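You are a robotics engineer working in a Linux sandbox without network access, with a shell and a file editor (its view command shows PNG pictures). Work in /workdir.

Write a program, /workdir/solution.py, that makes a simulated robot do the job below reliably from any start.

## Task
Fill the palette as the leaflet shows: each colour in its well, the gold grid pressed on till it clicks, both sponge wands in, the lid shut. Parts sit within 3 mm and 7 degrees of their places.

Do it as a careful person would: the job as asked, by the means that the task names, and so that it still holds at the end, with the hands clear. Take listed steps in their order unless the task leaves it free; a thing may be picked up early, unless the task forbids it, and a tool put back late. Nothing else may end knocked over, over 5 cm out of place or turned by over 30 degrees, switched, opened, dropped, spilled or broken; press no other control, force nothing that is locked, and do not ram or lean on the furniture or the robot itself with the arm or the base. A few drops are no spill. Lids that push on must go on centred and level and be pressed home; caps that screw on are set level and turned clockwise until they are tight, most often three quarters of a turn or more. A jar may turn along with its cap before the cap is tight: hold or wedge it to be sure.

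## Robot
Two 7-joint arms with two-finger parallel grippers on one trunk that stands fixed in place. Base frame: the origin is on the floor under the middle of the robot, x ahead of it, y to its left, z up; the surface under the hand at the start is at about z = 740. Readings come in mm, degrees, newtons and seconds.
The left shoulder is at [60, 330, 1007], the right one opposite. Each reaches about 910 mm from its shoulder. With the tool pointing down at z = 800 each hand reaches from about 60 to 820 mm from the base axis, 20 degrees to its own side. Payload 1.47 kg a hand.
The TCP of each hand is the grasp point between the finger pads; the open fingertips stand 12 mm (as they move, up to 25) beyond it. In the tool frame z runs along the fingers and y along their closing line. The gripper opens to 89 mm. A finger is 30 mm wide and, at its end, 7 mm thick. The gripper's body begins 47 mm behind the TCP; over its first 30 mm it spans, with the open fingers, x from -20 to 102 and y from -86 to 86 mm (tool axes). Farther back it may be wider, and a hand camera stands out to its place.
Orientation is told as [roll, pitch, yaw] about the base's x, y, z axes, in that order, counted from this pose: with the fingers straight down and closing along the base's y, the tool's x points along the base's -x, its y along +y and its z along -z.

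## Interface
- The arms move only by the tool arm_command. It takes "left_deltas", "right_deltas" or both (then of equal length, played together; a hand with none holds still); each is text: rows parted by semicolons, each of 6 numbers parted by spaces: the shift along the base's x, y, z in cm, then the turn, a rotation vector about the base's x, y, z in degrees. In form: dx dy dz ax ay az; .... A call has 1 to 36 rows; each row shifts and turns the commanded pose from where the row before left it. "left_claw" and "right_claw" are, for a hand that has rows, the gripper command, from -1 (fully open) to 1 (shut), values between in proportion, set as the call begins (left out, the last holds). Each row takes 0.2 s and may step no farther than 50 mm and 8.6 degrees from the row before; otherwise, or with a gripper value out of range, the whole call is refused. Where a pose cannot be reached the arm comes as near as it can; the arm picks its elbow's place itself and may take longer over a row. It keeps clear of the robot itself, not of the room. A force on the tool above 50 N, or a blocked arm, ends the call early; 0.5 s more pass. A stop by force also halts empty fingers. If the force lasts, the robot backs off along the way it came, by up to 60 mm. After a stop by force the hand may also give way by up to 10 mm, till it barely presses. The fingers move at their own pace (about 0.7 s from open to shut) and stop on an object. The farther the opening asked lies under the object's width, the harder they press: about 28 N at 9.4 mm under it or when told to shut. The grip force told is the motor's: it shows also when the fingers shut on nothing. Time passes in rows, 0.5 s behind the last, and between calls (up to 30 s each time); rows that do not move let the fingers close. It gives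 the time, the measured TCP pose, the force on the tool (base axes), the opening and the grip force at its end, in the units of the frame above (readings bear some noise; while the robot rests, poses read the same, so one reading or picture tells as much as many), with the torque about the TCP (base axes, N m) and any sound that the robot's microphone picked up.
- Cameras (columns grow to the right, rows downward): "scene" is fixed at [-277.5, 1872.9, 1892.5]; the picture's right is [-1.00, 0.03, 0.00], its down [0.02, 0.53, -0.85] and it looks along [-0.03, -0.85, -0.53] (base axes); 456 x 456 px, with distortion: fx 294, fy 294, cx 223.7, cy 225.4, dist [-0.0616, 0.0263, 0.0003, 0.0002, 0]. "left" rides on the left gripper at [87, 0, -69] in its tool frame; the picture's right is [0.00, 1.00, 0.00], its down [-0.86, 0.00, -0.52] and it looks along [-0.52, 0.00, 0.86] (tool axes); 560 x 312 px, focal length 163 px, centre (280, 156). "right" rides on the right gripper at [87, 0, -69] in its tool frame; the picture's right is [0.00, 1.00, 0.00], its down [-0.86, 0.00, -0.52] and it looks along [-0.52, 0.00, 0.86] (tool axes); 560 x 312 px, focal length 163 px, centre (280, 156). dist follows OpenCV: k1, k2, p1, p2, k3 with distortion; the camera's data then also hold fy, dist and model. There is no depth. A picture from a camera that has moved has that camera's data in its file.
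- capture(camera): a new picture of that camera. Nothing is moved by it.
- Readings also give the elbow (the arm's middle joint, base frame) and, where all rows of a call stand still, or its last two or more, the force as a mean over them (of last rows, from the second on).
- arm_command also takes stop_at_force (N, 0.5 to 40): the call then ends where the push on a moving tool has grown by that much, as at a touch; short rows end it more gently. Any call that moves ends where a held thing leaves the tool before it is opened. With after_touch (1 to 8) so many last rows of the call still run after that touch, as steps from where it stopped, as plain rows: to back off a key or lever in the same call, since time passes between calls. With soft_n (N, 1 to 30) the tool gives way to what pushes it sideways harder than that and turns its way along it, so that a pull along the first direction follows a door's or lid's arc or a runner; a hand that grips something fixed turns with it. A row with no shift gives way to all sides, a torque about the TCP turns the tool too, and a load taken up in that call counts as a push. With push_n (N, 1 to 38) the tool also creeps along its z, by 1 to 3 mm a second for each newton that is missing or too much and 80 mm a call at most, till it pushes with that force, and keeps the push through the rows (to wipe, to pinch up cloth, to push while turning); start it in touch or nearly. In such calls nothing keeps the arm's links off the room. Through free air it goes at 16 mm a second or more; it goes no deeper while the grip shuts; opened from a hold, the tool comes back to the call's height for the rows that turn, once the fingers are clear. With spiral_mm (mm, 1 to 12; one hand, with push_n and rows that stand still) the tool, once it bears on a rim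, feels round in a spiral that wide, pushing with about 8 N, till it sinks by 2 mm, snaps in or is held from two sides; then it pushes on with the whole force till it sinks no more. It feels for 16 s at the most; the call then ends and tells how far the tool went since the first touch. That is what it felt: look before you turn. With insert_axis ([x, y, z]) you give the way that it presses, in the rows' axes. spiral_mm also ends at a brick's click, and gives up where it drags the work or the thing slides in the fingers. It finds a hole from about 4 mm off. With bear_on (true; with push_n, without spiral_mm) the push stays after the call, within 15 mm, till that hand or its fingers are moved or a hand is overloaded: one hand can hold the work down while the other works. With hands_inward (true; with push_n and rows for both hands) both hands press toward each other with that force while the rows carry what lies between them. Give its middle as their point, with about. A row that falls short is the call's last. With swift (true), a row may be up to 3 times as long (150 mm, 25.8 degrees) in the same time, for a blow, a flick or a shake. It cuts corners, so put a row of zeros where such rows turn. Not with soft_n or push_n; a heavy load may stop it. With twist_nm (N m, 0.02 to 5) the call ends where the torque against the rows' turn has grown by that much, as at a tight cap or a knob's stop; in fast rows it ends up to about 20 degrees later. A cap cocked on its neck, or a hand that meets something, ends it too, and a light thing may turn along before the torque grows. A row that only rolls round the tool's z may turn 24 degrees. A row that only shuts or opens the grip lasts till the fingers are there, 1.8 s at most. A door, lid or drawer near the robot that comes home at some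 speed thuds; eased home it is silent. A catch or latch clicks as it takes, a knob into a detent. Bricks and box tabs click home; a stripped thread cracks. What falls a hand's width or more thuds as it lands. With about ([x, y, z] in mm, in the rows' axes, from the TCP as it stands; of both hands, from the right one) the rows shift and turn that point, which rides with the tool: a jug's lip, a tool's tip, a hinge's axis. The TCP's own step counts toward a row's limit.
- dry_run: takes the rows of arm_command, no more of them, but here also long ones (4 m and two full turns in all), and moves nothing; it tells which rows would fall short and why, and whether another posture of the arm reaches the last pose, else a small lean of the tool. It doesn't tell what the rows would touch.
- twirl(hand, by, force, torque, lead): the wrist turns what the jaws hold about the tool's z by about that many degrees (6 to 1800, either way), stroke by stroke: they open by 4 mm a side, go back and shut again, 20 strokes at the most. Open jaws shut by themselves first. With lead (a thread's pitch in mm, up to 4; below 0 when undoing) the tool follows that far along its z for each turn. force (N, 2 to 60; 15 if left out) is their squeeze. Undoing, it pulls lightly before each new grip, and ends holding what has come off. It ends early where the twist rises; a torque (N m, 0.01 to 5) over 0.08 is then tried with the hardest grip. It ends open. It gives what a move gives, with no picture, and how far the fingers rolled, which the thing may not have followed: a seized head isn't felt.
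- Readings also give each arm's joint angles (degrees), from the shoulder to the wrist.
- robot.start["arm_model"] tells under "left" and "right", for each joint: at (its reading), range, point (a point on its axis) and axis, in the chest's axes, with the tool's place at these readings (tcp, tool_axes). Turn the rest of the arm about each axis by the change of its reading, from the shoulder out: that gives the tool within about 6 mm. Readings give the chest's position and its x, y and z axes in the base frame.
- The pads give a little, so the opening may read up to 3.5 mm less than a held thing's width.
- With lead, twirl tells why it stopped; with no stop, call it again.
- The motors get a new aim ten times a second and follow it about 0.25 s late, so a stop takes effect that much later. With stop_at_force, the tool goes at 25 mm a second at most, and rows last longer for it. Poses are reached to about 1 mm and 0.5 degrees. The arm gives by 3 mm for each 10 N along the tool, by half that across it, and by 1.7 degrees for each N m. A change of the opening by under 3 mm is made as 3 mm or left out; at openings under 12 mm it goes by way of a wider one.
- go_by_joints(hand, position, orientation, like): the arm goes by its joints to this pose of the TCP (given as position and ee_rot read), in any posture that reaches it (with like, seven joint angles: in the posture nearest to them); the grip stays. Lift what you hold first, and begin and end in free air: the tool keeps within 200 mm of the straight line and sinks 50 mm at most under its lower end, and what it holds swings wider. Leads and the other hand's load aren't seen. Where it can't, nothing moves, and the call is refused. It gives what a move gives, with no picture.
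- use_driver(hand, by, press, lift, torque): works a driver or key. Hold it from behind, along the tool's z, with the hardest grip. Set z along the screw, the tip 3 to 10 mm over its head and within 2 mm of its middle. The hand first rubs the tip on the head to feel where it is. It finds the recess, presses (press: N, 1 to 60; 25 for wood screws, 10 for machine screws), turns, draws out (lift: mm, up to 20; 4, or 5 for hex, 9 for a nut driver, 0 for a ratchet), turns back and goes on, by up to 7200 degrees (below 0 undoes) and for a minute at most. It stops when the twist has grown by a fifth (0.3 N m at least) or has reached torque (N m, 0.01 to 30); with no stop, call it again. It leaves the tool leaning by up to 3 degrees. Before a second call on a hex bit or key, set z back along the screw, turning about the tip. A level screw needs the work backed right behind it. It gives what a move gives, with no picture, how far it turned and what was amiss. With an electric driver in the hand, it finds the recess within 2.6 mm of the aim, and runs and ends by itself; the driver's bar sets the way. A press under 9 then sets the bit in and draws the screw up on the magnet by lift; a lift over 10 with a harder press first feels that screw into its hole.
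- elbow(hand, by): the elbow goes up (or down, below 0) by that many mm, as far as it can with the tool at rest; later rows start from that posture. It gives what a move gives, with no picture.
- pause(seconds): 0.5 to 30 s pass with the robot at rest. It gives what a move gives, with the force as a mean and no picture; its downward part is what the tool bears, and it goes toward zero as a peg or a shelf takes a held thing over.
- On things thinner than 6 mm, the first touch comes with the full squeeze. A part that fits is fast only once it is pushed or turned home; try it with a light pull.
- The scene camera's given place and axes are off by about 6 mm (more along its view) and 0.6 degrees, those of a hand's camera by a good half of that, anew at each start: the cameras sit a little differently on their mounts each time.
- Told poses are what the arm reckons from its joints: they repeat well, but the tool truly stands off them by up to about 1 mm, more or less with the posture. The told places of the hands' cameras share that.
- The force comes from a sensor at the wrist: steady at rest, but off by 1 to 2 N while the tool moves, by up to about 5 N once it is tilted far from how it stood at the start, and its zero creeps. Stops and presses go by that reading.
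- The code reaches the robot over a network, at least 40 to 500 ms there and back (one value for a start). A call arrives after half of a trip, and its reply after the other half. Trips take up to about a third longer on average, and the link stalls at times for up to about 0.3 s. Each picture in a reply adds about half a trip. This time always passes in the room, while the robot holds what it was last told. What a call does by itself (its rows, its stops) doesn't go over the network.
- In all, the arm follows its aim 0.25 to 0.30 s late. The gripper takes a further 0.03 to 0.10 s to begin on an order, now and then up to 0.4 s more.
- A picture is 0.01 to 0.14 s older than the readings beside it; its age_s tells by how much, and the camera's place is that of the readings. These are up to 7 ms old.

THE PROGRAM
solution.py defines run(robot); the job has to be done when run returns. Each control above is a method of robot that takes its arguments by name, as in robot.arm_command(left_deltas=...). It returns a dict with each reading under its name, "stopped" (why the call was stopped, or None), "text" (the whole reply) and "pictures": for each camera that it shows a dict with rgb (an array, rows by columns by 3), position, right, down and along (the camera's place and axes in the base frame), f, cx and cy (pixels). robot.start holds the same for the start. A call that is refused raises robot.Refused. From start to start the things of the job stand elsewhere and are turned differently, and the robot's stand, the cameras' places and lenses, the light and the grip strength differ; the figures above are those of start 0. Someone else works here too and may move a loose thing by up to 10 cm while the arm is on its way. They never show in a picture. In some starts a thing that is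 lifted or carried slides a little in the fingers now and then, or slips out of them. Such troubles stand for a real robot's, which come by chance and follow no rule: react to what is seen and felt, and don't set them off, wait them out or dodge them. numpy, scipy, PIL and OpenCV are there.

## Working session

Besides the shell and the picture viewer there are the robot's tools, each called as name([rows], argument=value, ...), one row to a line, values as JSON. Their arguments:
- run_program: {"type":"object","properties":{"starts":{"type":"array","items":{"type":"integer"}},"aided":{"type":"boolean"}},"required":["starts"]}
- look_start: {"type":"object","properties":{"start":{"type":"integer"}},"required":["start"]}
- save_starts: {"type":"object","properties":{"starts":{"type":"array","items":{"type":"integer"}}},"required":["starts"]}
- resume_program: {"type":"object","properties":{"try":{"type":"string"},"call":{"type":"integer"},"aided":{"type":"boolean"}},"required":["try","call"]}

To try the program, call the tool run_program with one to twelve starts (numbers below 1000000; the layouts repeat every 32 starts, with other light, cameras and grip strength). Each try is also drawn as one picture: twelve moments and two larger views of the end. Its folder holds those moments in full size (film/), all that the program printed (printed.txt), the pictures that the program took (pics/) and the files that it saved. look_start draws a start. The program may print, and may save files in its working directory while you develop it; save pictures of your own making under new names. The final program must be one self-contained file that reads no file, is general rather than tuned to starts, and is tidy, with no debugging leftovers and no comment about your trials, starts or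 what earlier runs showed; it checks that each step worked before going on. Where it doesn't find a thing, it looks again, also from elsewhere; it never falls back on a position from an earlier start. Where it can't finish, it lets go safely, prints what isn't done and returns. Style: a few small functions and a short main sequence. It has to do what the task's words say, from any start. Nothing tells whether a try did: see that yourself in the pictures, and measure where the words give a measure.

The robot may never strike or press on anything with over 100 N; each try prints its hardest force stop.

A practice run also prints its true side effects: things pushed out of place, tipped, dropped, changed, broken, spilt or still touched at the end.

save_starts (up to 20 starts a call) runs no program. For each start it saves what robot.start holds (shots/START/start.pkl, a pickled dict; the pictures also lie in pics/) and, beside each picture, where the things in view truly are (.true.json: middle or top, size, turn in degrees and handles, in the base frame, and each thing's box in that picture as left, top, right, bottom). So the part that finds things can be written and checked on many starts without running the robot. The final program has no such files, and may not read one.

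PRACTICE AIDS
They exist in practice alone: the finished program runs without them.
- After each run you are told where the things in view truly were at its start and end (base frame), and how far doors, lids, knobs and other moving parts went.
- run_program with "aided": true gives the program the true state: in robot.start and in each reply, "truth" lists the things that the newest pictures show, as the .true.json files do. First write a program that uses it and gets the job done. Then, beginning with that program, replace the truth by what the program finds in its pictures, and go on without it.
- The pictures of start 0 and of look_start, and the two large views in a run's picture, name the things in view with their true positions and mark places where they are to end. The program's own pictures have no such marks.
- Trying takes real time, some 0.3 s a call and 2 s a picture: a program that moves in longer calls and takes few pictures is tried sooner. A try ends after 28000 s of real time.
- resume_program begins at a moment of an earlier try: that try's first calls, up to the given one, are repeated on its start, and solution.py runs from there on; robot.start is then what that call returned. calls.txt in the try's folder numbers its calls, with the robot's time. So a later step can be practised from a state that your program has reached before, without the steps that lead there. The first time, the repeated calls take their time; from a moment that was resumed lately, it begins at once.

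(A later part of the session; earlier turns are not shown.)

View /workdir/view/t.png

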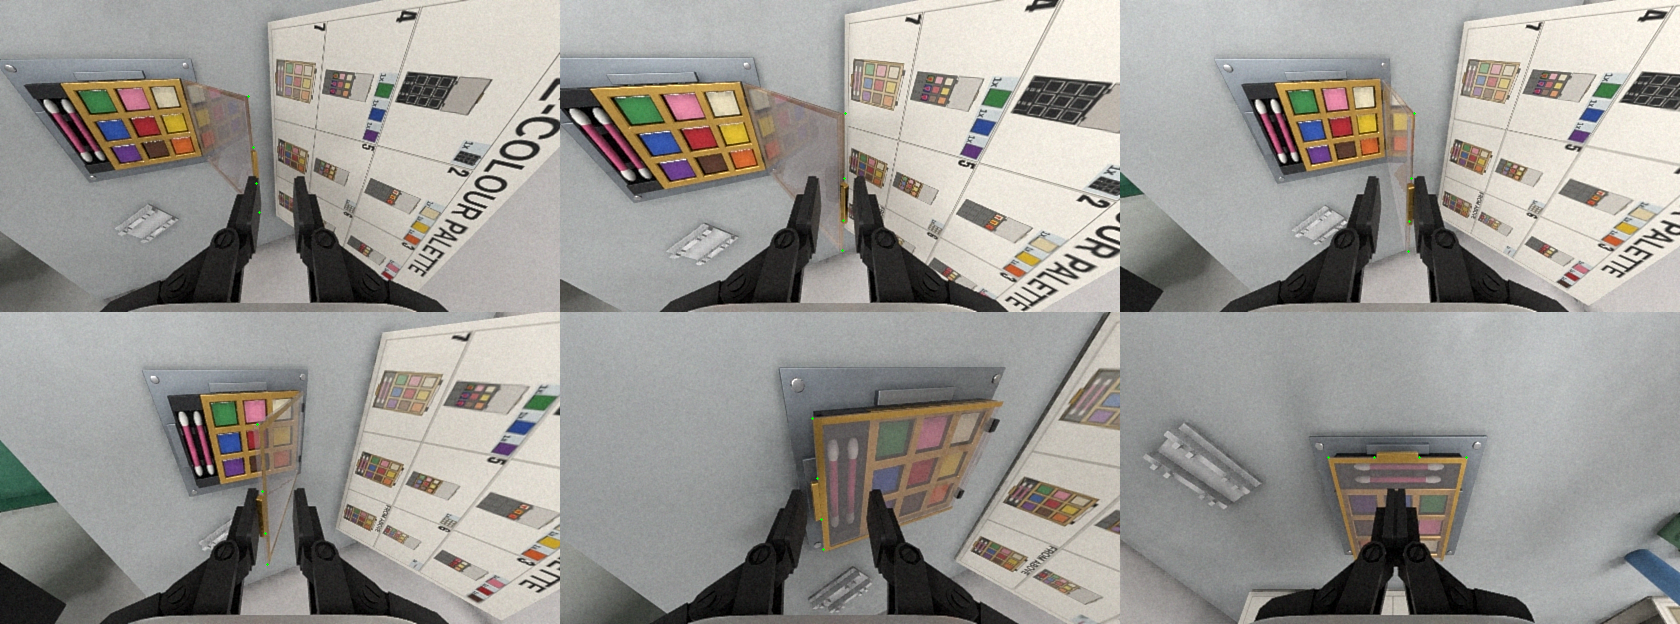

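```bash
cd /workdir; cat src/p1_base.py src/p2_find.py
```

```text
"""Fills an eye shadow palette: nine colour pans, the gold grid, two sponge wands, then the lid.

Lengths are in mm and angles in degrees. A pose of a hand is (x, y, z, yaw, lean about x,
lean about y); a place of a thing is (x, y, z of its top, yaw).
"""
import itertools
from typing import NamedTuple

import cv2
import numpy as np
from scipy.ndimage import gaussian_filter1d
from scipy.optimize import least_squares
from scipy.spatial.transform import Rotation

DOWN = np.diag([-1.0, 1.0, -1.0])
SHOULDERS = {"left": np.array([60.0, 330.0, 1007.0]), "right": np.array([60.0, -330.0, 1007.0])}
TABLE = 740.0
CASE_TOP = TABLE + 12
PAN_HEIGHT = 8.0
PITCH = 38.0


class Trouble(Exception):
    """A step went wrong; the message says what."""


def turn(*vector):
    return Rotation.from_rotvec(vector, degrees=True).as_matrix()


def dot(first, second):
    return (first * second).sum(-1, keepdims=True)


def unit(vectors):
    return vectors / np.linalg.norm(vectors, axis=-1, keepdims=True)


def wrap(angle, period=360.0):
    return (angle + period / 2) % period - period / 2


def at(place, x=0.0, y=0.0, z=0.0):
    """The point that lies at x, y, z in the axes of a place."""
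    return place[:3] + turn(0, 0, place[3]) @ (x, y, z)


def make_pose(point, yaw, lean=(0.0, 0.0)):
    return np.array([*point[:3], yaw, *lean[:2]], float)


def axes_of(pose):
    """The tool's axes at one pose or at many."""
    angles = np.reshape(pose, (-1, 6))[:, [4, 5, 3]]
    lean, yaw = (Rotation.from_rotvec(angles * part, degrees=True) for part in ((1, 1, 0), (0, 0, 1)))
    return ((lean * yaw).as_matrix() @ DOWN).reshape(*np.shape(pose)[:-1], 3, 3)


def tip_of(opening):
    """How far the fingertips stand beyond the TCP."""
    return np.interp(opening, (0, 8, 28, 36, 45, 60, 89), (24.7, 25.2, 25.4, 24.8, 24.0, 21.4, 12.9))


def hand_blocks(opening):
    """The hand as blocks (x from, to, y from, to, z from, to) in the tool's axes."""
    half, tip = opening / 2, tip_of(opening)
    finger = [(-15, 15, half, half + width, tip - back, tip - front)
              for width, front, back in ((8, 0, 12), (12, 12, 38), (19, 38, 54), (32, 54, 62), (46, 62, 105))]
    mirrored = [(a, b, -d, -c, e, f) for a, b, c, d, e, f in finger]
    body = [(-25, 25, -53, 53, -85, -47), (-37, 37, -53, 53, -135, -85), (-55, -35, -17, 17, -120, -80),
            (20, 108, -17, 17, -100, -64), (-41, 41, -24, 24, -290, -135), (-24, 24, -41, 41, -290, -135)]
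    return np.array(finger + mirrored + body, float)


class View:
    """A picture of a hand's camera, with the geometry to measure in it."""

    def __init__(self, picture, tcp, tool, opening, mount=np.zeros(6)):
        self.rgb = np.asarray(picture["rgb"], np.float32)
        self.told = np.array(picture["position"], float)
        self.told_axes = np.array([picture["right"], picture["down"], picture["along"]], float).T
        self.focal, self.middle = picture["f"], np.array([picture["cx"], picture["cy"]]) - 0.5
        self.tcp, self.tool, self.opening = tcp, tool, opening
        self.set_mount(mount)
        self.free = self.beside_hand()
        self.tone = np.log((self.rgb + 8) / (self.bench_colour() + 8))

    def set_mount(self, mount):
        """Corrects the camera's told place by a shift and a turn in its own axes."""
        self.eye = self.told + self.told_axes @ mount[:3]
        self.axes = self.told_axes @ turn(*mount[3:])

    def project(self, points):
        local = (points - self.eye) @ self.axes
        return self.middle + self.focal * local[..., :2] / np.maximum(local[..., 2:], 1e-3)

    def lift(self, pixels, height):
        """Where the rays through pixels meet a level plane."""
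        flat = (np.asarray(pixels, float) - self.middle) / self.focal
        rays = np.concatenate([flat, np.ones_like(flat[..., :1])], -1) @ self.axes.T
        return self.eye + rays * (height - self.eye[2]) / np.minimum(rays[..., 2:], -1e-3)

    def beside_hand(self):
        """1 in the pixels that the hand does not hide, else 0."""
        free = np.ones(self.rgb.shape[:2], np.uint8)
        for block in hand_blocks(self.opening)[:11]:
            corners = np.array(list(itertools.product(*block.reshape(3, 2))))
            pixels = self.project(self.tcp + corners @ self.tool.T)
            cv2.fillConvexPoly(free, cv2.convexHull(pixels.round().astype(np.int32)), 0)
        return free

    def bench_colour(self):
        """The colour of the bare bench: the commonest tint among the lighter pixels that show it."""
        pixels = np.stack(np.mgrid[:self.rgb.shape[0]:3, :self.rgb.shape[1]:3][::-1], -1)
        spots = self.lift(pixels, TABLE)
        near = (self.free[::3, ::3] > 0) & (np.linalg.norm(spots - self.eye, axis=-1) < 2.2 * (self.eye[2] - TABLE) + 60)
        colours = self.rgb[::3, ::3][near]
        colours = colours[colours.sum(1) > 0.6 * np.percentile(colours.sum(1), 80)]
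        logs = np.log(colours + 8)
        tints = logs - logs.mean(1, keepdims=True)
        apart = np.linalg.norm(tints - np.median(tints, 0), axis=1)
        return np.median(colours[apart <= np.median(apart)], 0)

    def sample(self, points):
        """The tones (log colour against the bench's) at a mesh of points, and which are in sight."""
        pixels = self.project(points).astype(np.float32)
        tones = cv2.remap(self.tone, pixels, None, cv2.INTER_LINEAR)
        seen = cv2.remap(self.free, pixels, None, cv2.INTER_NEAREST) > 0
        return tones, seen & ((points - self.eye) @ self.axes[:, 2] > 5)


def mesh(place, half_x, half_y, step):
    """Level points round a place, x along the rows' count and y along the columns'."""
    x, y = np.meshgrid(np.arange(-half_x, half_x + step / 2, step), np.arange(-half_y, half_y + step / 2, step),
                       indexing="ij")
    return place[:3] + np.stack([x, y, 0 * x], -1) @ turn(0, 0, place[3]).T
def best_match(marks, points, pattern, yaws):
    """The place where a pattern (a function of x and y, above 0 inside) fits a map of marks best."""
    step = np.linalg.norm(points[1, 0] - points[0, 0])
    best = (-np.inf, None)
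    for yaw in yaws:
        local = mesh(np.array([0, 0, 0, -yaw]), 132, 132, step)
        kernel = pattern(local[..., 0], local[..., 1]).astype(np.float32)
        fit = cv2.filter2D(marks.astype(np.float32), -1, kernel / np.abs(kernel).sum(), borderType=cv2.BORDER_CONSTANT)
        if fit.max() > best[0]:
            best = (fit.max(), np.array([*points[np.unravel_index(fit.argmax(), fit.shape)], yaw]))
    return best


def case_pattern(x, y):
    outside = np.maximum(np.abs(x + 16.5) - 77.5, np.abs(y) - 61)
    return (outside < 0) - 1.0 * ((outside > 6) & (outside < 34))


def spot_case(views):
    """Roughly where the black case's middle well is, or None."""
    points = mesh(np.array([540, 0, CASE_TOP, 0]), 360, 480, 3)
    dark, count = 0, 1e-6
    for view in views:
        tones, seen = view.sample(points)
        dark, count = dark + seen * np.where(tones.mean(-1) < -0.65, 1, -1), count + seen
    fit, place = best_match(dark / count, points, case_pattern, range(-20, 21, 4))
    return place if fit > 0.6 else None


COLOURS = {"cream": (0.22, 0.16, 0.01), "yellow": (0.30, 0.12, -1.03), "orange": (0.25, -0.39, -1.03),
           "pink": (0.30, -0.16, -0.01), "red": (0.03, -1.10, -0.98), "brown": (-0.48, -0.83, -1.00),
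           "green": (-0.78, -0.19, -0.69), "blue": (-0.95, -0.58, 0.03), "purple": (-0.35, -0.80, -0.14)}


def unlikeness(tones, shade):
    """How far tones are from a shade, seen directly or through the clear lid. Brightness counts little."""
    weights = np.float32(np.eye(3) - 0.28)
    veiled = [np.log((1 - veil) * np.exp(shade) + veil * np.array([0.84, 0.77, 0.76])) for veil in (0, 0.36, 0.52)]
    return np.min([np.linalg.norm((tones - np.float32(tone)) @ weights, axis=-1) for tone in veiled], 0)


def name_of(tone):
    """The pan colour that a tone is, or None."""
    misses = {name: unlikeness(tone, shade) for name, shade in {**COLOURS, None: (0, 0, 0)}.items()}
    name = min(misses, key=misses.get)
    return name if misses[name] < 0.15 else None


def in_local(place, points):
    return (points[..., :3] - place[:3]) @ turn(0, 0, place[3])


def on_bench(case, point):
    """Whether a point is in the working space between the bench's edge, the wall, the bottles and the leaflet."""
    x, y, _ = in_local(case, point)
    return -255 < x < 215 and -410 < y < 345


def fit_pan(view, guess, colour):
    """The place of a pan of this colour that covers the guessed point, or None."""
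    points = mesh(np.array([*guess[:3], 0]), 32, 32, 0.5)
    tones, seen = view.sample(points)
    offsets = (points - guess[:3]) @ (1, 1j, 0)
    core, ring = seen & (np.abs(offsets) < 6), seen & (np.abs(np.abs(offsets) - 22) < 2)
    if not (core.any() and ring.any()):
        return None
    tints = np.exp(tones) - np.exp(tones).mean(-1, keepdims=True)
    inside, outside = np.median(tints[core], 0), np.median(tints[ring], 0)
    if np.linalg.norm(inside) < 1.2 * np.linalg.norm(outside):
        return None
    cover = (tints - outside) @ (inside - outside) / np.sum((inside - outside) ** 2)
    patches = cv2.connectedComponents(np.uint8(cv2.GaussianBlur(cover, (0, 0), 1) > 0.5))[1]
    patch = (patches == np.median(patches[core])) & (patches > 0)
    if not 500 < patch.sum() / 4 < 900 or seen[patch].mean() < 0.97:
        return None
    middle = offsets[patch].mean()
    if abs(middle) > 7 or name_of(np.median(tones[np.abs(offsets - middle) < 7], 0)) != colour:
        return None
    spokes = offsets[patch] - middle
    oblong, square = (np.sum(spokes ** power) / np.sum(np.abs(spokes) ** power) for power in (2, 4))
    if abs(oblong) > 0.16 or abs(square) < 0.2:
        return None
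    return np.array([guess[0] + middle.real, guess[1] + middle.imag, guess[2], np.angle(-square, deg=True) / 4])


def find_pans(view, case, colours=COLOURS, height=TABLE + PAN_HEIGHT):
    """The pans that a view shows whole, by colour."""
    smooth, found = cv2.GaussianBlur(view.tone, (0, 0), 0.8), {}
    bare = unlikeness(smooth, (0, 0, 0))
    for colour in colours:
        alike = view.free & (unlikeness(smooth, COLOURS[colour]) < np.minimum(bare, 0.16))
        _, _, sizes, middles = cv2.connectedComponentsWithStats(cv2.morphologyEx(alike, cv2.MORPH_OPEN, np.ones((3, 3))))
        for index in np.argsort(-sizes[1:, cv2.CC_STAT_AREA]) + 1:
            guess = view.lift(middles[index], height)
            if on_bench(case, guess) and np.linalg.norm(guess - view.eye) < 480:
                place = fit_pan(view, guess, colour)
                if place is not None:
                    found[colour] = place
                    break
    return found


def calibrate(views, sightings):
    """Finds how the camera really sits on its hand, from pans that several of its views show."""
    names = sorted({colour for found in sightings for colour in found})
    pixels = [{colour: view.project(place[:3]) for colour, place in found.items()} for view, found in zip(views, sightings)]

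    def misses(unknowns):
        spots = dict(zip(names, unknowns[6:].reshape(-1, 2)))
        result = [unknowns[:3] / 12, unknowns[3:6] / 1.5]
        for view, found in zip(views, pixels):
            view.set_mount(unknowns[:6])
            result += [view.project(np.array([*spots[colour], TABLE + PAN_HEIGHT])) - pixel for colour, pixel in found.items()]
        return np.concatenate(result)

    spots = [np.median([found[colour][:2] for found in sightings if colour in found], 0) for colour in names]
    mount = least_squares(misses, np.r_[np.zeros(6), np.ravel(spots)], loss="cauchy", f_scale=0.5).x[:6]
    for view in views:
        view.set_mount(mount)
    return mount


def edge_marks(x, y, z=0.0, sides="+x -x +y -y"):
    """Points along some sides of a level rectangle, each with its outward direction."""
    marks = []
    for side in sides.split():
        sign, spans = float(side[0] + "1"), (x, y) if side[1] == "x" else (y, x)
        for run in np.arange(spans[1][0] + 4, spans[1][1] - 3.9, 3.0):
            mark = np.array([[spans[0][int(sign > 0)], run, z], [sign, 0, 0]])
            marks.append((mark if side[1] == "x" else mark[:, [1, 0, 2]]).ravel())
    return np.array(marks)


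WELLS = [(x, y) for x in (PITCH, 0, -PITCH) for y in (PITCH, 0, -PITCH)]
CASE_EDGES = np.vstack([edge_marks((-56, 61), (-61.1, 61.1), 0, "+y -y"), edge_marks((-91, -61), (-61, 61), 8, "+y -y")]
                       + [edge_marks((-56, 60.9), span, 0, "+x") for span in ((-62, -44), (-33, 33), (44, 62))])
GRID_EDGES = np.vstack([edge_marks((-61, 61), (-61, 61))]
                       + [edge_marks((x - 15.2, x + 15.2), (y - 15.2, y + 15.2)) * (1, 1, 1, -1, -1, 1) for x, y in WELLS])
DARKNESS, GOLDNESS = np.full(3, -1 / 3), np.array([0.6, 0.4, -1.0])


def fit_edges(views, place, edges, quality, reach=5.0):
    """Refines a place by those of a thing's top edges that stand against what lies behind it.

    The quality weighs red, green and blue so that it is higher on the thing. Gives None if the edges don't fit.
    """
    for span in (reach, reach, 2.5):
        offsets = np.arange(-span, span + 0.1, 0.25)
        arms, normals = (edges[:, part] @ turn(0, 0, place[3]).T for part in (slice(0, 3), slice(3, 6)))
        points = place[:3] + arms
        rates, shifts = [], []
        for view in views:
            tones, seen = view.sample(points[:, None] + normals[:, None] * offsets[:, None])
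            fall = -gaussian_filter1d(np.exp(tones) @ quality, 2, axis=1, order=1, mode="nearest")
            peak = np.maximum(fall - 0.6 * fall.max(1, keepdims=True), 1e-9)
            shift = np.where(fall.max(1) > 0.006, peak @ offsets / peak.sum(1), np.inf)
            usable = seen.all(1) & (dot(normals, points - view.eye)[:, 0] > 0)
            rates += [np.c_[normals[:, :2], np.radians(np.cross(arms, normals)[:, 2])][usable]]
            shifts += [shift[usable]]
        rates, shifts = np.vstack(rates), np.clip(np.concatenate(shifts), -50, 50)
        change = np.zeros(3)
        for scale in (4, 2, 1, 0.6, 0.6):
            weights = 1 / (1 + ((shifts - rates @ change) / scale) ** 2)
            change = np.linalg.solve((rates.T * weights) @ rates + 0.01 * np.eye(3), (rates.T * weights) @ shifts)
        place = place + (change[0], change[1], 0, change[2])
    agreed = np.abs(shifts - rates @ change) < 1.2
    firm = np.linalg.eigvalsh(rates[agreed].T @ rates[agreed])[0] > 2.5
    return place if firm and agreed.mean() > 0.55 else None


def grid_pattern(x, y):
    outside = np.maximum(np.abs(x), np.abs(y)) - 61
    hole = np.maximum(np.abs(wrap(x, PITCH)), np.abs(wrap(y, PITCH)))
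    return (outside < 0) * ((hole > 15) - 1.0 * (hole < 10)) - 0.5 * ((outside > 8) & (outside < 16))


def find_grid(views, case, height=TABLE + 8):
    """The place of the gold grid, or None."""
    points = mesh(np.array([*at(case, -20, -30)[:2], height - 3, 0]), 270, 400, 2.5)
    gold, count = 0, 1e-6
    for view in views:
        tones, seen = view.sample(points)
        weight = seen / np.linalg.norm(points - view.eye, axis=-1) ** 4 * 1e10
        gold, count = gold + weight * np.where(tones @ GOLDNESS > 0.3, 1, -1), count + weight
    fit, place = best_match(gold / count, points, grid_pattern, range(0, 90, 4))
    if fit < 0.5:
        return None
    place[2] = height
    return fit_edges(sorted(views, key=lambda view: np.linalg.norm(view.eye - place[:3]))[:3], place, GRID_EDGES, GOLDNESS)


WAND_PINK = (0.06, -0.56, -0.30)


def pinkness(tones):
    """About 1 on a wand's handle and 0 on grey, white and gold things."""
    return np.clip(np.exp(tones) @ (1.0, -1.9, 0.9) / 0.65, 0, 1)


def fit_wand(view, guess):
    """The place of the wand whose handle passes the guessed point, with its axis as the place's z, or None."""
    points = mesh(np.array([*guess[:3], 0]), 46, 46, 0.5)
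    tones, seen = view.sample(points)
    offsets, pink = (points - guess[:3]) @ (1, 1j, 0), cv2.GaussianBlur(np.float32(pinkness(tones)), (0, 0), 1)
    best = np.where(np.abs(offsets) < 5, pink, 0)
    patches = cv2.connectedComponents(np.uint8(pink > 0.5 * best.max()))[1]
    patch = patches == patches.flat[best.argmax()]
    middle = offsets[patch].mean()
    heading = np.exp(0.5j * np.angle(np.sum((offsets[patch] - middle) ** 2)))
    spokes = (offsets[patch] - middle) / heading
    length, width = 12 ** 0.5 * spokes.real.std(), 12 ** 0.5 * spokes.imag.std()
    if best.max() < 0.3 or not (47 < length < 62 and width < 12) or seen[patch].mean() < 0.97:
        return None
    slant = (guess[:3] - view.eye) @ (1, 1j, 0) / heading / (view.eye[2] - guess[2])
    middle -= (2.5 * slant.real + 1j * slant.imag) * heading
    return np.array([guess[0] + middle.real, guess[1] + middle.imag, guess[2], np.angle(heading, deg=True)])


def find_wands(view, case, height=TABLE + 15):
    alike = view.free & (unlikeness(cv2.GaussianBlur(view.tone, (0, 0), 0.6), WAND_PINK) < 0.16)
    _, _, sizes, middles = cv2.connectedComponentsWithStats(alike)
    found = []
    for guess in view.lift(middles[1:][sizes[1:, cv2.CC_STAT_AREA] > 12], height):
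        place = fit_wand(view, guess) if on_bench(case, guess) and np.linalg.norm(guess - view.eye) < 420 else None
        if place is not None and all(np.linalg.norm(place[:2] - other[:2]) > 4 for other in found):
            found.append(place)
    return found


def find_leaflet(views, case):
    """The middle of the leaflet's foot, where the bench meets its white paper."""
    best = (0, None)
    for yaw in case[3] + np.arange(-8, 9, 2):
        points = mesh(np.array([*at(case, 230, 0, -12), yaw]), 50, 140, 2)
        rise = 0
        for view in views:
            tones, seen = view.sample(points)
            rise += np.clip(gaussian_filter1d(tones[..., 0], 1.5, axis=0, order=1), -0.05, 0.05) * (seen & seen[::-1])
        rise = rise.mean(1)
        if rise.max() > best[0]:
            best = (rise.max(), np.array([*points[rise.argmax(), 70], yaw]))
    return best[1]


def colour_ends(view, point, direction, half_width):
    """How far from a point, in a direction, the coloured face under it ends. None if it is not coloured."""
    runs, across = np.arange(-9, 9.1, 0.25), np.linspace(-half_width, half_width, 9)
    tones, _ = view.sample(point + runs[:, None, None] * direction + across[:, None] * view.tool[:, 1])
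    tints = (np.exp(tones) - np.exp(tones).mean(-1, keepdims=True)).mean(1)
    inside = tints[:12].mean(0)
    if np.linalg.norm(inside) < 0.03:
        return None
    fall = -gaussian_filter1d(tints @ inside, 2, order=1, mode="nearest")
    peak = np.maximum(fall - 0.6 * fall.max(), 1e-12)
    return peak @ runs / peak.sum()
```

```bash
cd /workdir; cat src/p3_move.py src/p4_parts.py
```

```text
def posture(side, poses):
    """With the elbow up: how far the arm is stretched, and how far its last joint is from its end."""
    tool = axes_of(poses)
    fingers = tool[..., 2]
    wrist = poses[..., :3] - 247 * fingers - SHOULDERS[side]
    forearm = wrist
    for _ in range(3):
        offset = unit(forearm - fingers * dot(forearm, fingers))
        offset = offset * np.sign(dot(offset, wrist))
        line = wrist - 76 * offset
        span = np.linalg.norm(line, axis=-1, keepdims=True)
        bend = np.arccos(np.clip((span ** 2 + 351 ** 2 - 298 ** 2) / (702 * span), -1, 1)) + 0.22
        up = unit(np.array([0, 0, 1]) - line * line[..., 2:] / span ** 2)
        forearm = np.cos(bend) * line / span - np.sin(bend) * up
    roll = np.degrees(np.arctan2(dot(np.cross(tool[..., 0], offset), fingers), dot(tool[..., 0], offset)))[..., 0]
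    guess = poses[..., 3] - middle_yaw(side, poses)
    return span[..., 0], 180 - np.abs(guess + wrap(roll - guess))


def within_reach(side, poses, least_slack=8.0):
    span, slack = posture(side, poses)
    return (span < 642) & (span > 190) & (slack > least_slack)


def middle_yaw(side, points):
    """The yaw at which the last joint is in the middle of its range."""
    away = points[..., :2] - SHOULDERS[side][:2]
    return np.degrees(np.arctan2(away[..., 1], away[..., 0])) + (180 if side == "left" else -180)


def for_arm(side, pose):
    """The same pose, its yaw counted so that the last joint is inside its range."""
    middle = middle_yaw(side, pose)
    return make_pose(pose, middle + wrap(pose[3] - middle), pose[4:])


def between(start, goal, stride=40.0):
    """Poses from behind the start to the goal, each a short row from the last."""
    change = goal - start
    count = max(np.linalg.norm(change[:3]) / stride, (abs(change[3]) + np.linalg.norm(change[4:])) / 8, 1)
    return np.linspace(start, goal, int(np.ceil(count)) + 1)[1:]


def along(poses, stride=40.0):
    return np.concatenate([between(a, b, stride) for a, b in zip(poses, poses[1:])])


def block(place, x, y, z, axes=None):
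    """A box as (middle, axes, half sizes), from its spans in the axes of a place."""
    axes = turn(0, 0, place[3]) @ (np.eye(3) if axes is None else axes)
    spans = np.array([x, y, z], float)
    return place[:3] + axes @ spans.mean(1), axes, np.ptp(spans, axis=1) / 2


def gaps(poses, parts, boxes):
    """The least gap at each pose between the hand's blocks and the boxes, by separating axes."""
    poses = np.atleast_2d(poses)
    middles, frames, halves = (np.array(column) for column in zip(*boxes))
    tool = axes_of(poses)
    ours, theirs = np.broadcast_arrays(tool.swapaxes(1, 2)[:, None], frames.swapaxes(1, 2)[None])
    crossed = unit(np.cross(ours[:, :, :, None], theirs[:, :, None]).reshape(*ours.shape[:2], 9, 3) + 1e-9)
    lines = np.concatenate([ours, theirs, crossed], 2)
    in_tool = lines @ tool[:, None]
    spans = parts.reshape(-1, 3, 2)
    apart = in_tool @ spans.mean(2).T + lines @ (poses[:, None, :3] - middles)[..., None]
    widths = np.abs(in_tool) @ np.ptp(spans, axis=2).T / 2 + np.abs(lines @ frames) @ halves[..., None]
    return (np.abs(apart) - widths).max(2).min((1, 2))


class Arm:
    """The joints of an arm, to foresee where its elbow goes."""

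    def __init__(self, start, side):
        model, chest = start["arm_model"][side], np.array(start["chest axes"]).T
        self.zero, self.ranges = np.array(model["at"]), np.array(model["range"])
        self.points = np.array([*model["point"], model["tcp"]]) @ chest.T + start["chest position"]
        self.lines = unit(np.array(model["axis"]) @ chest.T)
        self.tool = chest @ np.array(model["tool_axes"]).T
        self.elbow_bound = -np.inf

    def forward(self, joints):
        """A point and the direction of each joint's axis, the TCP as the last point, and the tool's axes."""
        points, lines, tool = self.points.copy(), self.lines.copy(), self.tool
        swings = Rotation.from_rotvec(self.lines * (joints - self.zero)[:, None], degrees=True).as_matrix()
        for index in reversed(range(7)):
            points[index:] = points[index] + (points[index:] - points[index]) @ swings[index].T
            lines[index:], tool = lines[index:] @ swings[index].T, swings[index] @ tool
        return points, lines, tool

    def solve(self, joints, pose, third=None):
        """The joints at a pose nearby, reached with the least motion or with a given angle of the third."""
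        goal = axes_of(pose)
        for _ in range(3 if third is None else 14):
            points, lines, tool = self.forward(joints)
            rates = np.vstack([np.cross(lines, points[7] - points[:7]).T, lines.T])
            miss = np.r_[pose[:3] - points[7], Rotation.from_matrix(goal @ tool.T).as_rotvec()]
            if third is not None:
                rates, miss = np.vstack([rates, np.eye(7)[2]]), np.r_[miss, np.clip(np.radians(third - joints[2]), -0.2, 0.2)]
            joints = joints + np.degrees(np.clip(np.linalg.lstsq(rates, miss, rcond=None)[0], -0.5, 0.5))
        return joints

    def good_for(self, joints, poses):
        """Through how many of the poses the joints stay in their ranges and the elbow up and off the wall."""
        for count, pose in enumerate(poses):
            joints = self.solve(joints, pose)
            inside = np.all((joints > self.ranges[:, 0] + 3) & (joints < self.ranges[:, 1] - 3))
            if not inside or abs(joints[2]) > 50 or self.forward(joints)[0][3, 1] < self.elbow_bound:
                return count
        return len(poses)


class Hand:
    """One arm with its gripper and camera."""

    def __init__(self, robot, side):
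        self.robot, self.side, self.reply = robot, side, robot.start
        self.arm = Arm(robot.start, side)
        self.mount = np.zeros(6)
        self.load = None
        self.sounds = ""
        self.aim = self.pose()

    def read(self, name):
        return np.array(self.reply[f"{self.side}_{name}"], float)

    def opening(self):
        return float(self.read("grip_width"))

    def tool(self):
        return Rotation.from_euler("xyz", self.read("ee_rot"), degrees=True).as_matrix() @ DOWN

    def pose(self):
        """The measured pose, its yaw counted on through whole turns as the last joint tells."""
        point, tool = self.read("position"), self.tool()
        sideways = np.cross((0, 0, -1), tool[:, 2])
        lean = unit(sideways + 1e-12) * np.degrees(np.arcsin(np.linalg.norm(sideways)))
        level = turn(*-lean) @ tool
        guess = middle_yaw(self.side, point) + (1 if self.side == "left" else -1) * self.read("joint angles")[6]
        return make_pose(point, guess + wrap(np.degrees(np.arctan2(-level[0, 1], level[1, 1])) - guess), lean)

    def room(self, poses, boxes, opening=None):
        """The least gap at each pose between the boxes and the hand with its load."""
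        room = gaps(poses, np.vstack([hand_blocks(self.opening()), hand_blocks(opening or self.opening())]), boxes)
        if self.load is None:
            return room
        twist, blocks = self.load
        return np.minimum(room, gaps(np.add(poses, (0, 0, 0, twist, 0, 0)), blocks, boxes))

    def rows(self, poses):
        poses = np.array([self.aim, *poses])
        axes = axes_of(poses)
        turns = Rotation.from_matrix(axes[1:] @ axes[:-1].swapaxes(1, 2)).as_rotvec(degrees=True)
        rows = np.hstack([np.diff(poses[:, :3], axis=0) / 10, turns])
        return {f"{self.side}_deltas": "; ".join(" ".join(f"{value:.4f}" for value in row) for row in rows)}

    def play(self, poses, opening=None, **options):
        """One call of the arm. Tells whether it was stopped."""
        if opening is not None:
            options[f"{self.side}_claw"] = float(np.clip(1 - opening / 44.5, -1, 1))
        self.reply = self.robot.arm_command(**self.rows(poses), **options)
        self.sounds += str(self.reply.get("heard", ""))
        miss = self.pose() - poses[-1]
        arrived = not self.reply["stopped"] and np.abs(miss).max() < 2.5
        self.aim = poses[-1] + 0.25 * miss if arrived else self.pose()
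        return bool(self.reply["stopped"])

    def follow(self, goals, opening=None, stride=40.0):
        """Goes through the goals in straight lines, and on again where the arm fell short."""
        poses = list(along([self.aim, *goals], stride))
        setbacks = 0
        while poses:
            part, poses = poses[:34], poses[34:]
            if self.play([*part, part[-1]], opening):
                raise Trouble(f"the {self.side} hand was stopped on its way")
            if np.abs(self.aim - part[-1]).max() > 2.5:
                setbacks += 1
                if setbacks > 3:
                    raise Trouble(f"the {self.side} hand fell short of a pose")
                nearest = np.argmin([np.linalg.norm(pose - self.aim) for pose in part])
                poses = [*between(self.aim, part[nearest], stride), *part[nearest + 1:], *poses]

    def shift(self, x=0.0, y=0.0, z=0.0, stride=25.0):
        self.follow([self.aim + (x, y, z, 0, 0, 0)], stride=stride)

    def settle(self, goal):
        """Goes to a pose nearby as exactly as the arm can."""
        self.follow([goal], stride=12.0)
        for _ in range(2):
            miss = goal - self.pose()
            if np.abs(miss[[0, 1, 3]]).max() > 0.3:
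                self.play([self.aim + miss] * 2)

    def touch(self, goal, force=3.0):
        """Creeps toward the goal. Tells whether something was touched first."""
        return self.play(between(self.aim, goal, max(1.5, np.linalg.norm((goal - self.aim)[:3]) / 35)),
                         stop_at_force=force)

    def grip(self, opening):
        self.play([self.aim] * 3, opening)
        return self.opening()

    def good_for(self, poses):
        return self.arm.good_for(self.read("joint angles"), poses)

    def swivel(self, poses):
        """Swings the elbow, with the tool at rest in free air, to suit the poses that come next."""
        postures = [self.arm.solve(self.read("joint angles"), self.aim, third) for third in (0, -12, 12, -25, 25, -40, 40)]
        joints = max(postures, key=lambda joints: self.arm.good_for(joints, [self.aim, *poses]))
        try:
            self.reply = self.robot.go_by_joints(hand=self.side, position=self.read("position").tolist(),
                                                 orientation=self.read("ee_rot").tolist(), like=joints.tolist())
        except self.robot.Refused:
            return
        self.aim = self.pose()

    def view_of(self, reply):
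        return View(reply["pictures"][self.side], self.read("position"), self.tool(), self.opening(), self.mount)

    def look(self):
        return self.view_of(self.robot.capture(camera=self.side))
HOVER = 34.0


class Grip(NamedTuple):
    """A way to hold a part: where it sits in the tool's axes, the tool's yaw against the part's,
    the tool's lean about its closing line (tilt) and across it (roll), and how awkward all this is."""
    anchor: np.ndarray
    twist: float
    tilt: float = 0.0
    roll: float = 0.0
    cost: float = 0.0

    def pose(self, side, place, rise=0.0):
        """The hand's pose at the part's place, or drawn back from there till it is so much higher."""
        upright = turn(0, 0, place[3] + self.twist)
        pose = make_pose(place, place[3] + self.twist, upright @ (self.roll, self.tilt, 0))
        pose[:3] += upright @ (rise * np.tan(np.radians(self.tilt)), 0, rise) - axes_of(pose) @ self.anchor
        return for_arm(side, pose)


def at_fingertips(width, depth, tilt):
    """Where a point sits in the tool's axes when the fingertips' lowest edge is at a depth under it."""
    return np.array([-15 * np.sign(tilt), 0, tip_of(width)]) + turn(0, -tilt, 0) @ (4 * np.sign(tilt), 0, -depth)


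class Part:
    """A loose part. Its place is None while it is lost; its home is given in the case's axes."""
    nudges = ((0, 0), (1.2, 0), (-1.2, 0), (0, 1.2), (0, -1.2), (2.2, 0), (-2.2, 0))

    def __init__(self, name, home):
        self.name, self.home = name, home
        self.place, self.seated = None, False

    def goal(self, case):
        return np.array([*at(case, *self.home[:3]), case[3] + self.home[3]])

    def off_by(self, place, other):
        """How far apart two places of the part are, in mm and in degrees."""
        return np.linalg.norm(place[:2] - other[:2]), abs(wrap(place[3] - other[3], self.symmetry))

    def load(self, grip):
        """The held part as a block in the tool's axes, once these are turned by the yaw given with it."""
        corners = np.array(list(itertools.product(*self.spans))) @ turn(0, grip.tilt, 0) @ DOWN
        corners += turn(0, 0, self.twists[0]) @ grip.anchor
        return self.twists[0], np.stack([corners.min(0), corners.max(0)], 1).reshape(1, 6)


class Pan(Part):
    spans, symmetry, twists, found_at = ((-14, 14), (-14, 14), (-8, 0)), 90, (0, 90, 180, 270), TABLE + PAN_HEIGHT
    approach, squeeze, width, release = 44.0, 20.0, 28.0, 32.0
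    seat_twists, clearance, seat_play = (0,), 11.0, 2.5

    def grips(self):
        return [Grip(at_fingertips(self.width, 5.5 if tilt else 4.4, tilt), twist + skew, tilt, 0, abs(tilt) + 0.8 * abs(skew))
                for tilt in (0, 15, -15, 25, -25, 35, -35, 45) for skew in (0, 14, -14, 27, -27) for twist in self.twists]

    def seen_in(self, view, case, height):
        return list(find_pans(view, case, [self.name.split()[0]], height).values())

    def seen_held(self, view, anchor):
        shift = colour_ends(view, view.tcp + view.tool @ (anchor + (13, 0, 0)), view.tool[:, 0], 8)
        return None if shift is None or abs(shift) > 1.4 else anchor + (shift / 2, 0, 0)


class Grid(Part):
    """Held by a crossing of its bars, with a finger in each of two openings that meet there."""
    spans, symmetry, twists, found_at = ((-61, 61), (-61, 61), (-8, 0)), 90, (45, 135, 225, 315), TABLE + 8
    approach, squeeze, width, release = 46.7, 32.0, 40.7, 46.7
    seat_twists, clearance, seat_play = twists, 11.0, 2.0

    def grips(self):
        return [Grip(at_fingertips(self.width, 4.7, 0) + (0, side, 0), twist) for side in (-26.9, 26.9) for twist in self.twists]

    def seen_in(self, view, case, height):
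        place = find_grid([view], case, height)
        return [] if place is None else [place]

    def seen_held(self, view, anchor):
        guess = np.array([*view.tcp + view.tool @ anchor, 45 + np.degrees(np.arctan2(view.tool[1, 0], view.tool[0, 0]))])
        place = fit_edges([view], guess, GRID_EDGES, GOLDNESS)
        if place is None or max(self.off_by(place, guess)) > 2:
            return None
        return (place[:3] - view.tcp) @ view.tool


class Wand(Part):
    spans, symmetry, twists, found_at = ((-44, 44), (-4, 4), (-4, 4)), 180, (0, 180), TABLE + 15
    approach, squeeze, width, release = 28.0, 0.0, 5.4, 10.0
    seat_twists, clearance, seat_play = twists, 11.0, 9.0

    def grips(self):
        leans = [(0, roll) for roll in (0, 12, -12, 24, -24, 34, -34)] + [(tilt, 0) for tilt in (20, -20, 35, -35)]
        return [Grip(at_fingertips(self.width, 5.5 if tilt else 2.2, tilt), twist, tilt, roll, abs(tilt) + abs(roll))
                for tilt, roll in leans for twist in self.twists]

    def seen_in(self, view, case, height):
        return find_wands(view, case, height)

    def seen_held(self, view, anchor):
        shift = colour_ends(view, view.tcp + view.tool @ (anchor + (28, 0, -2.5)), view.tool[:, 0], 1.5)
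        return None if shift is None or abs(shift) > 2.5 else anchor + (shift / 2, 0, 0)
```

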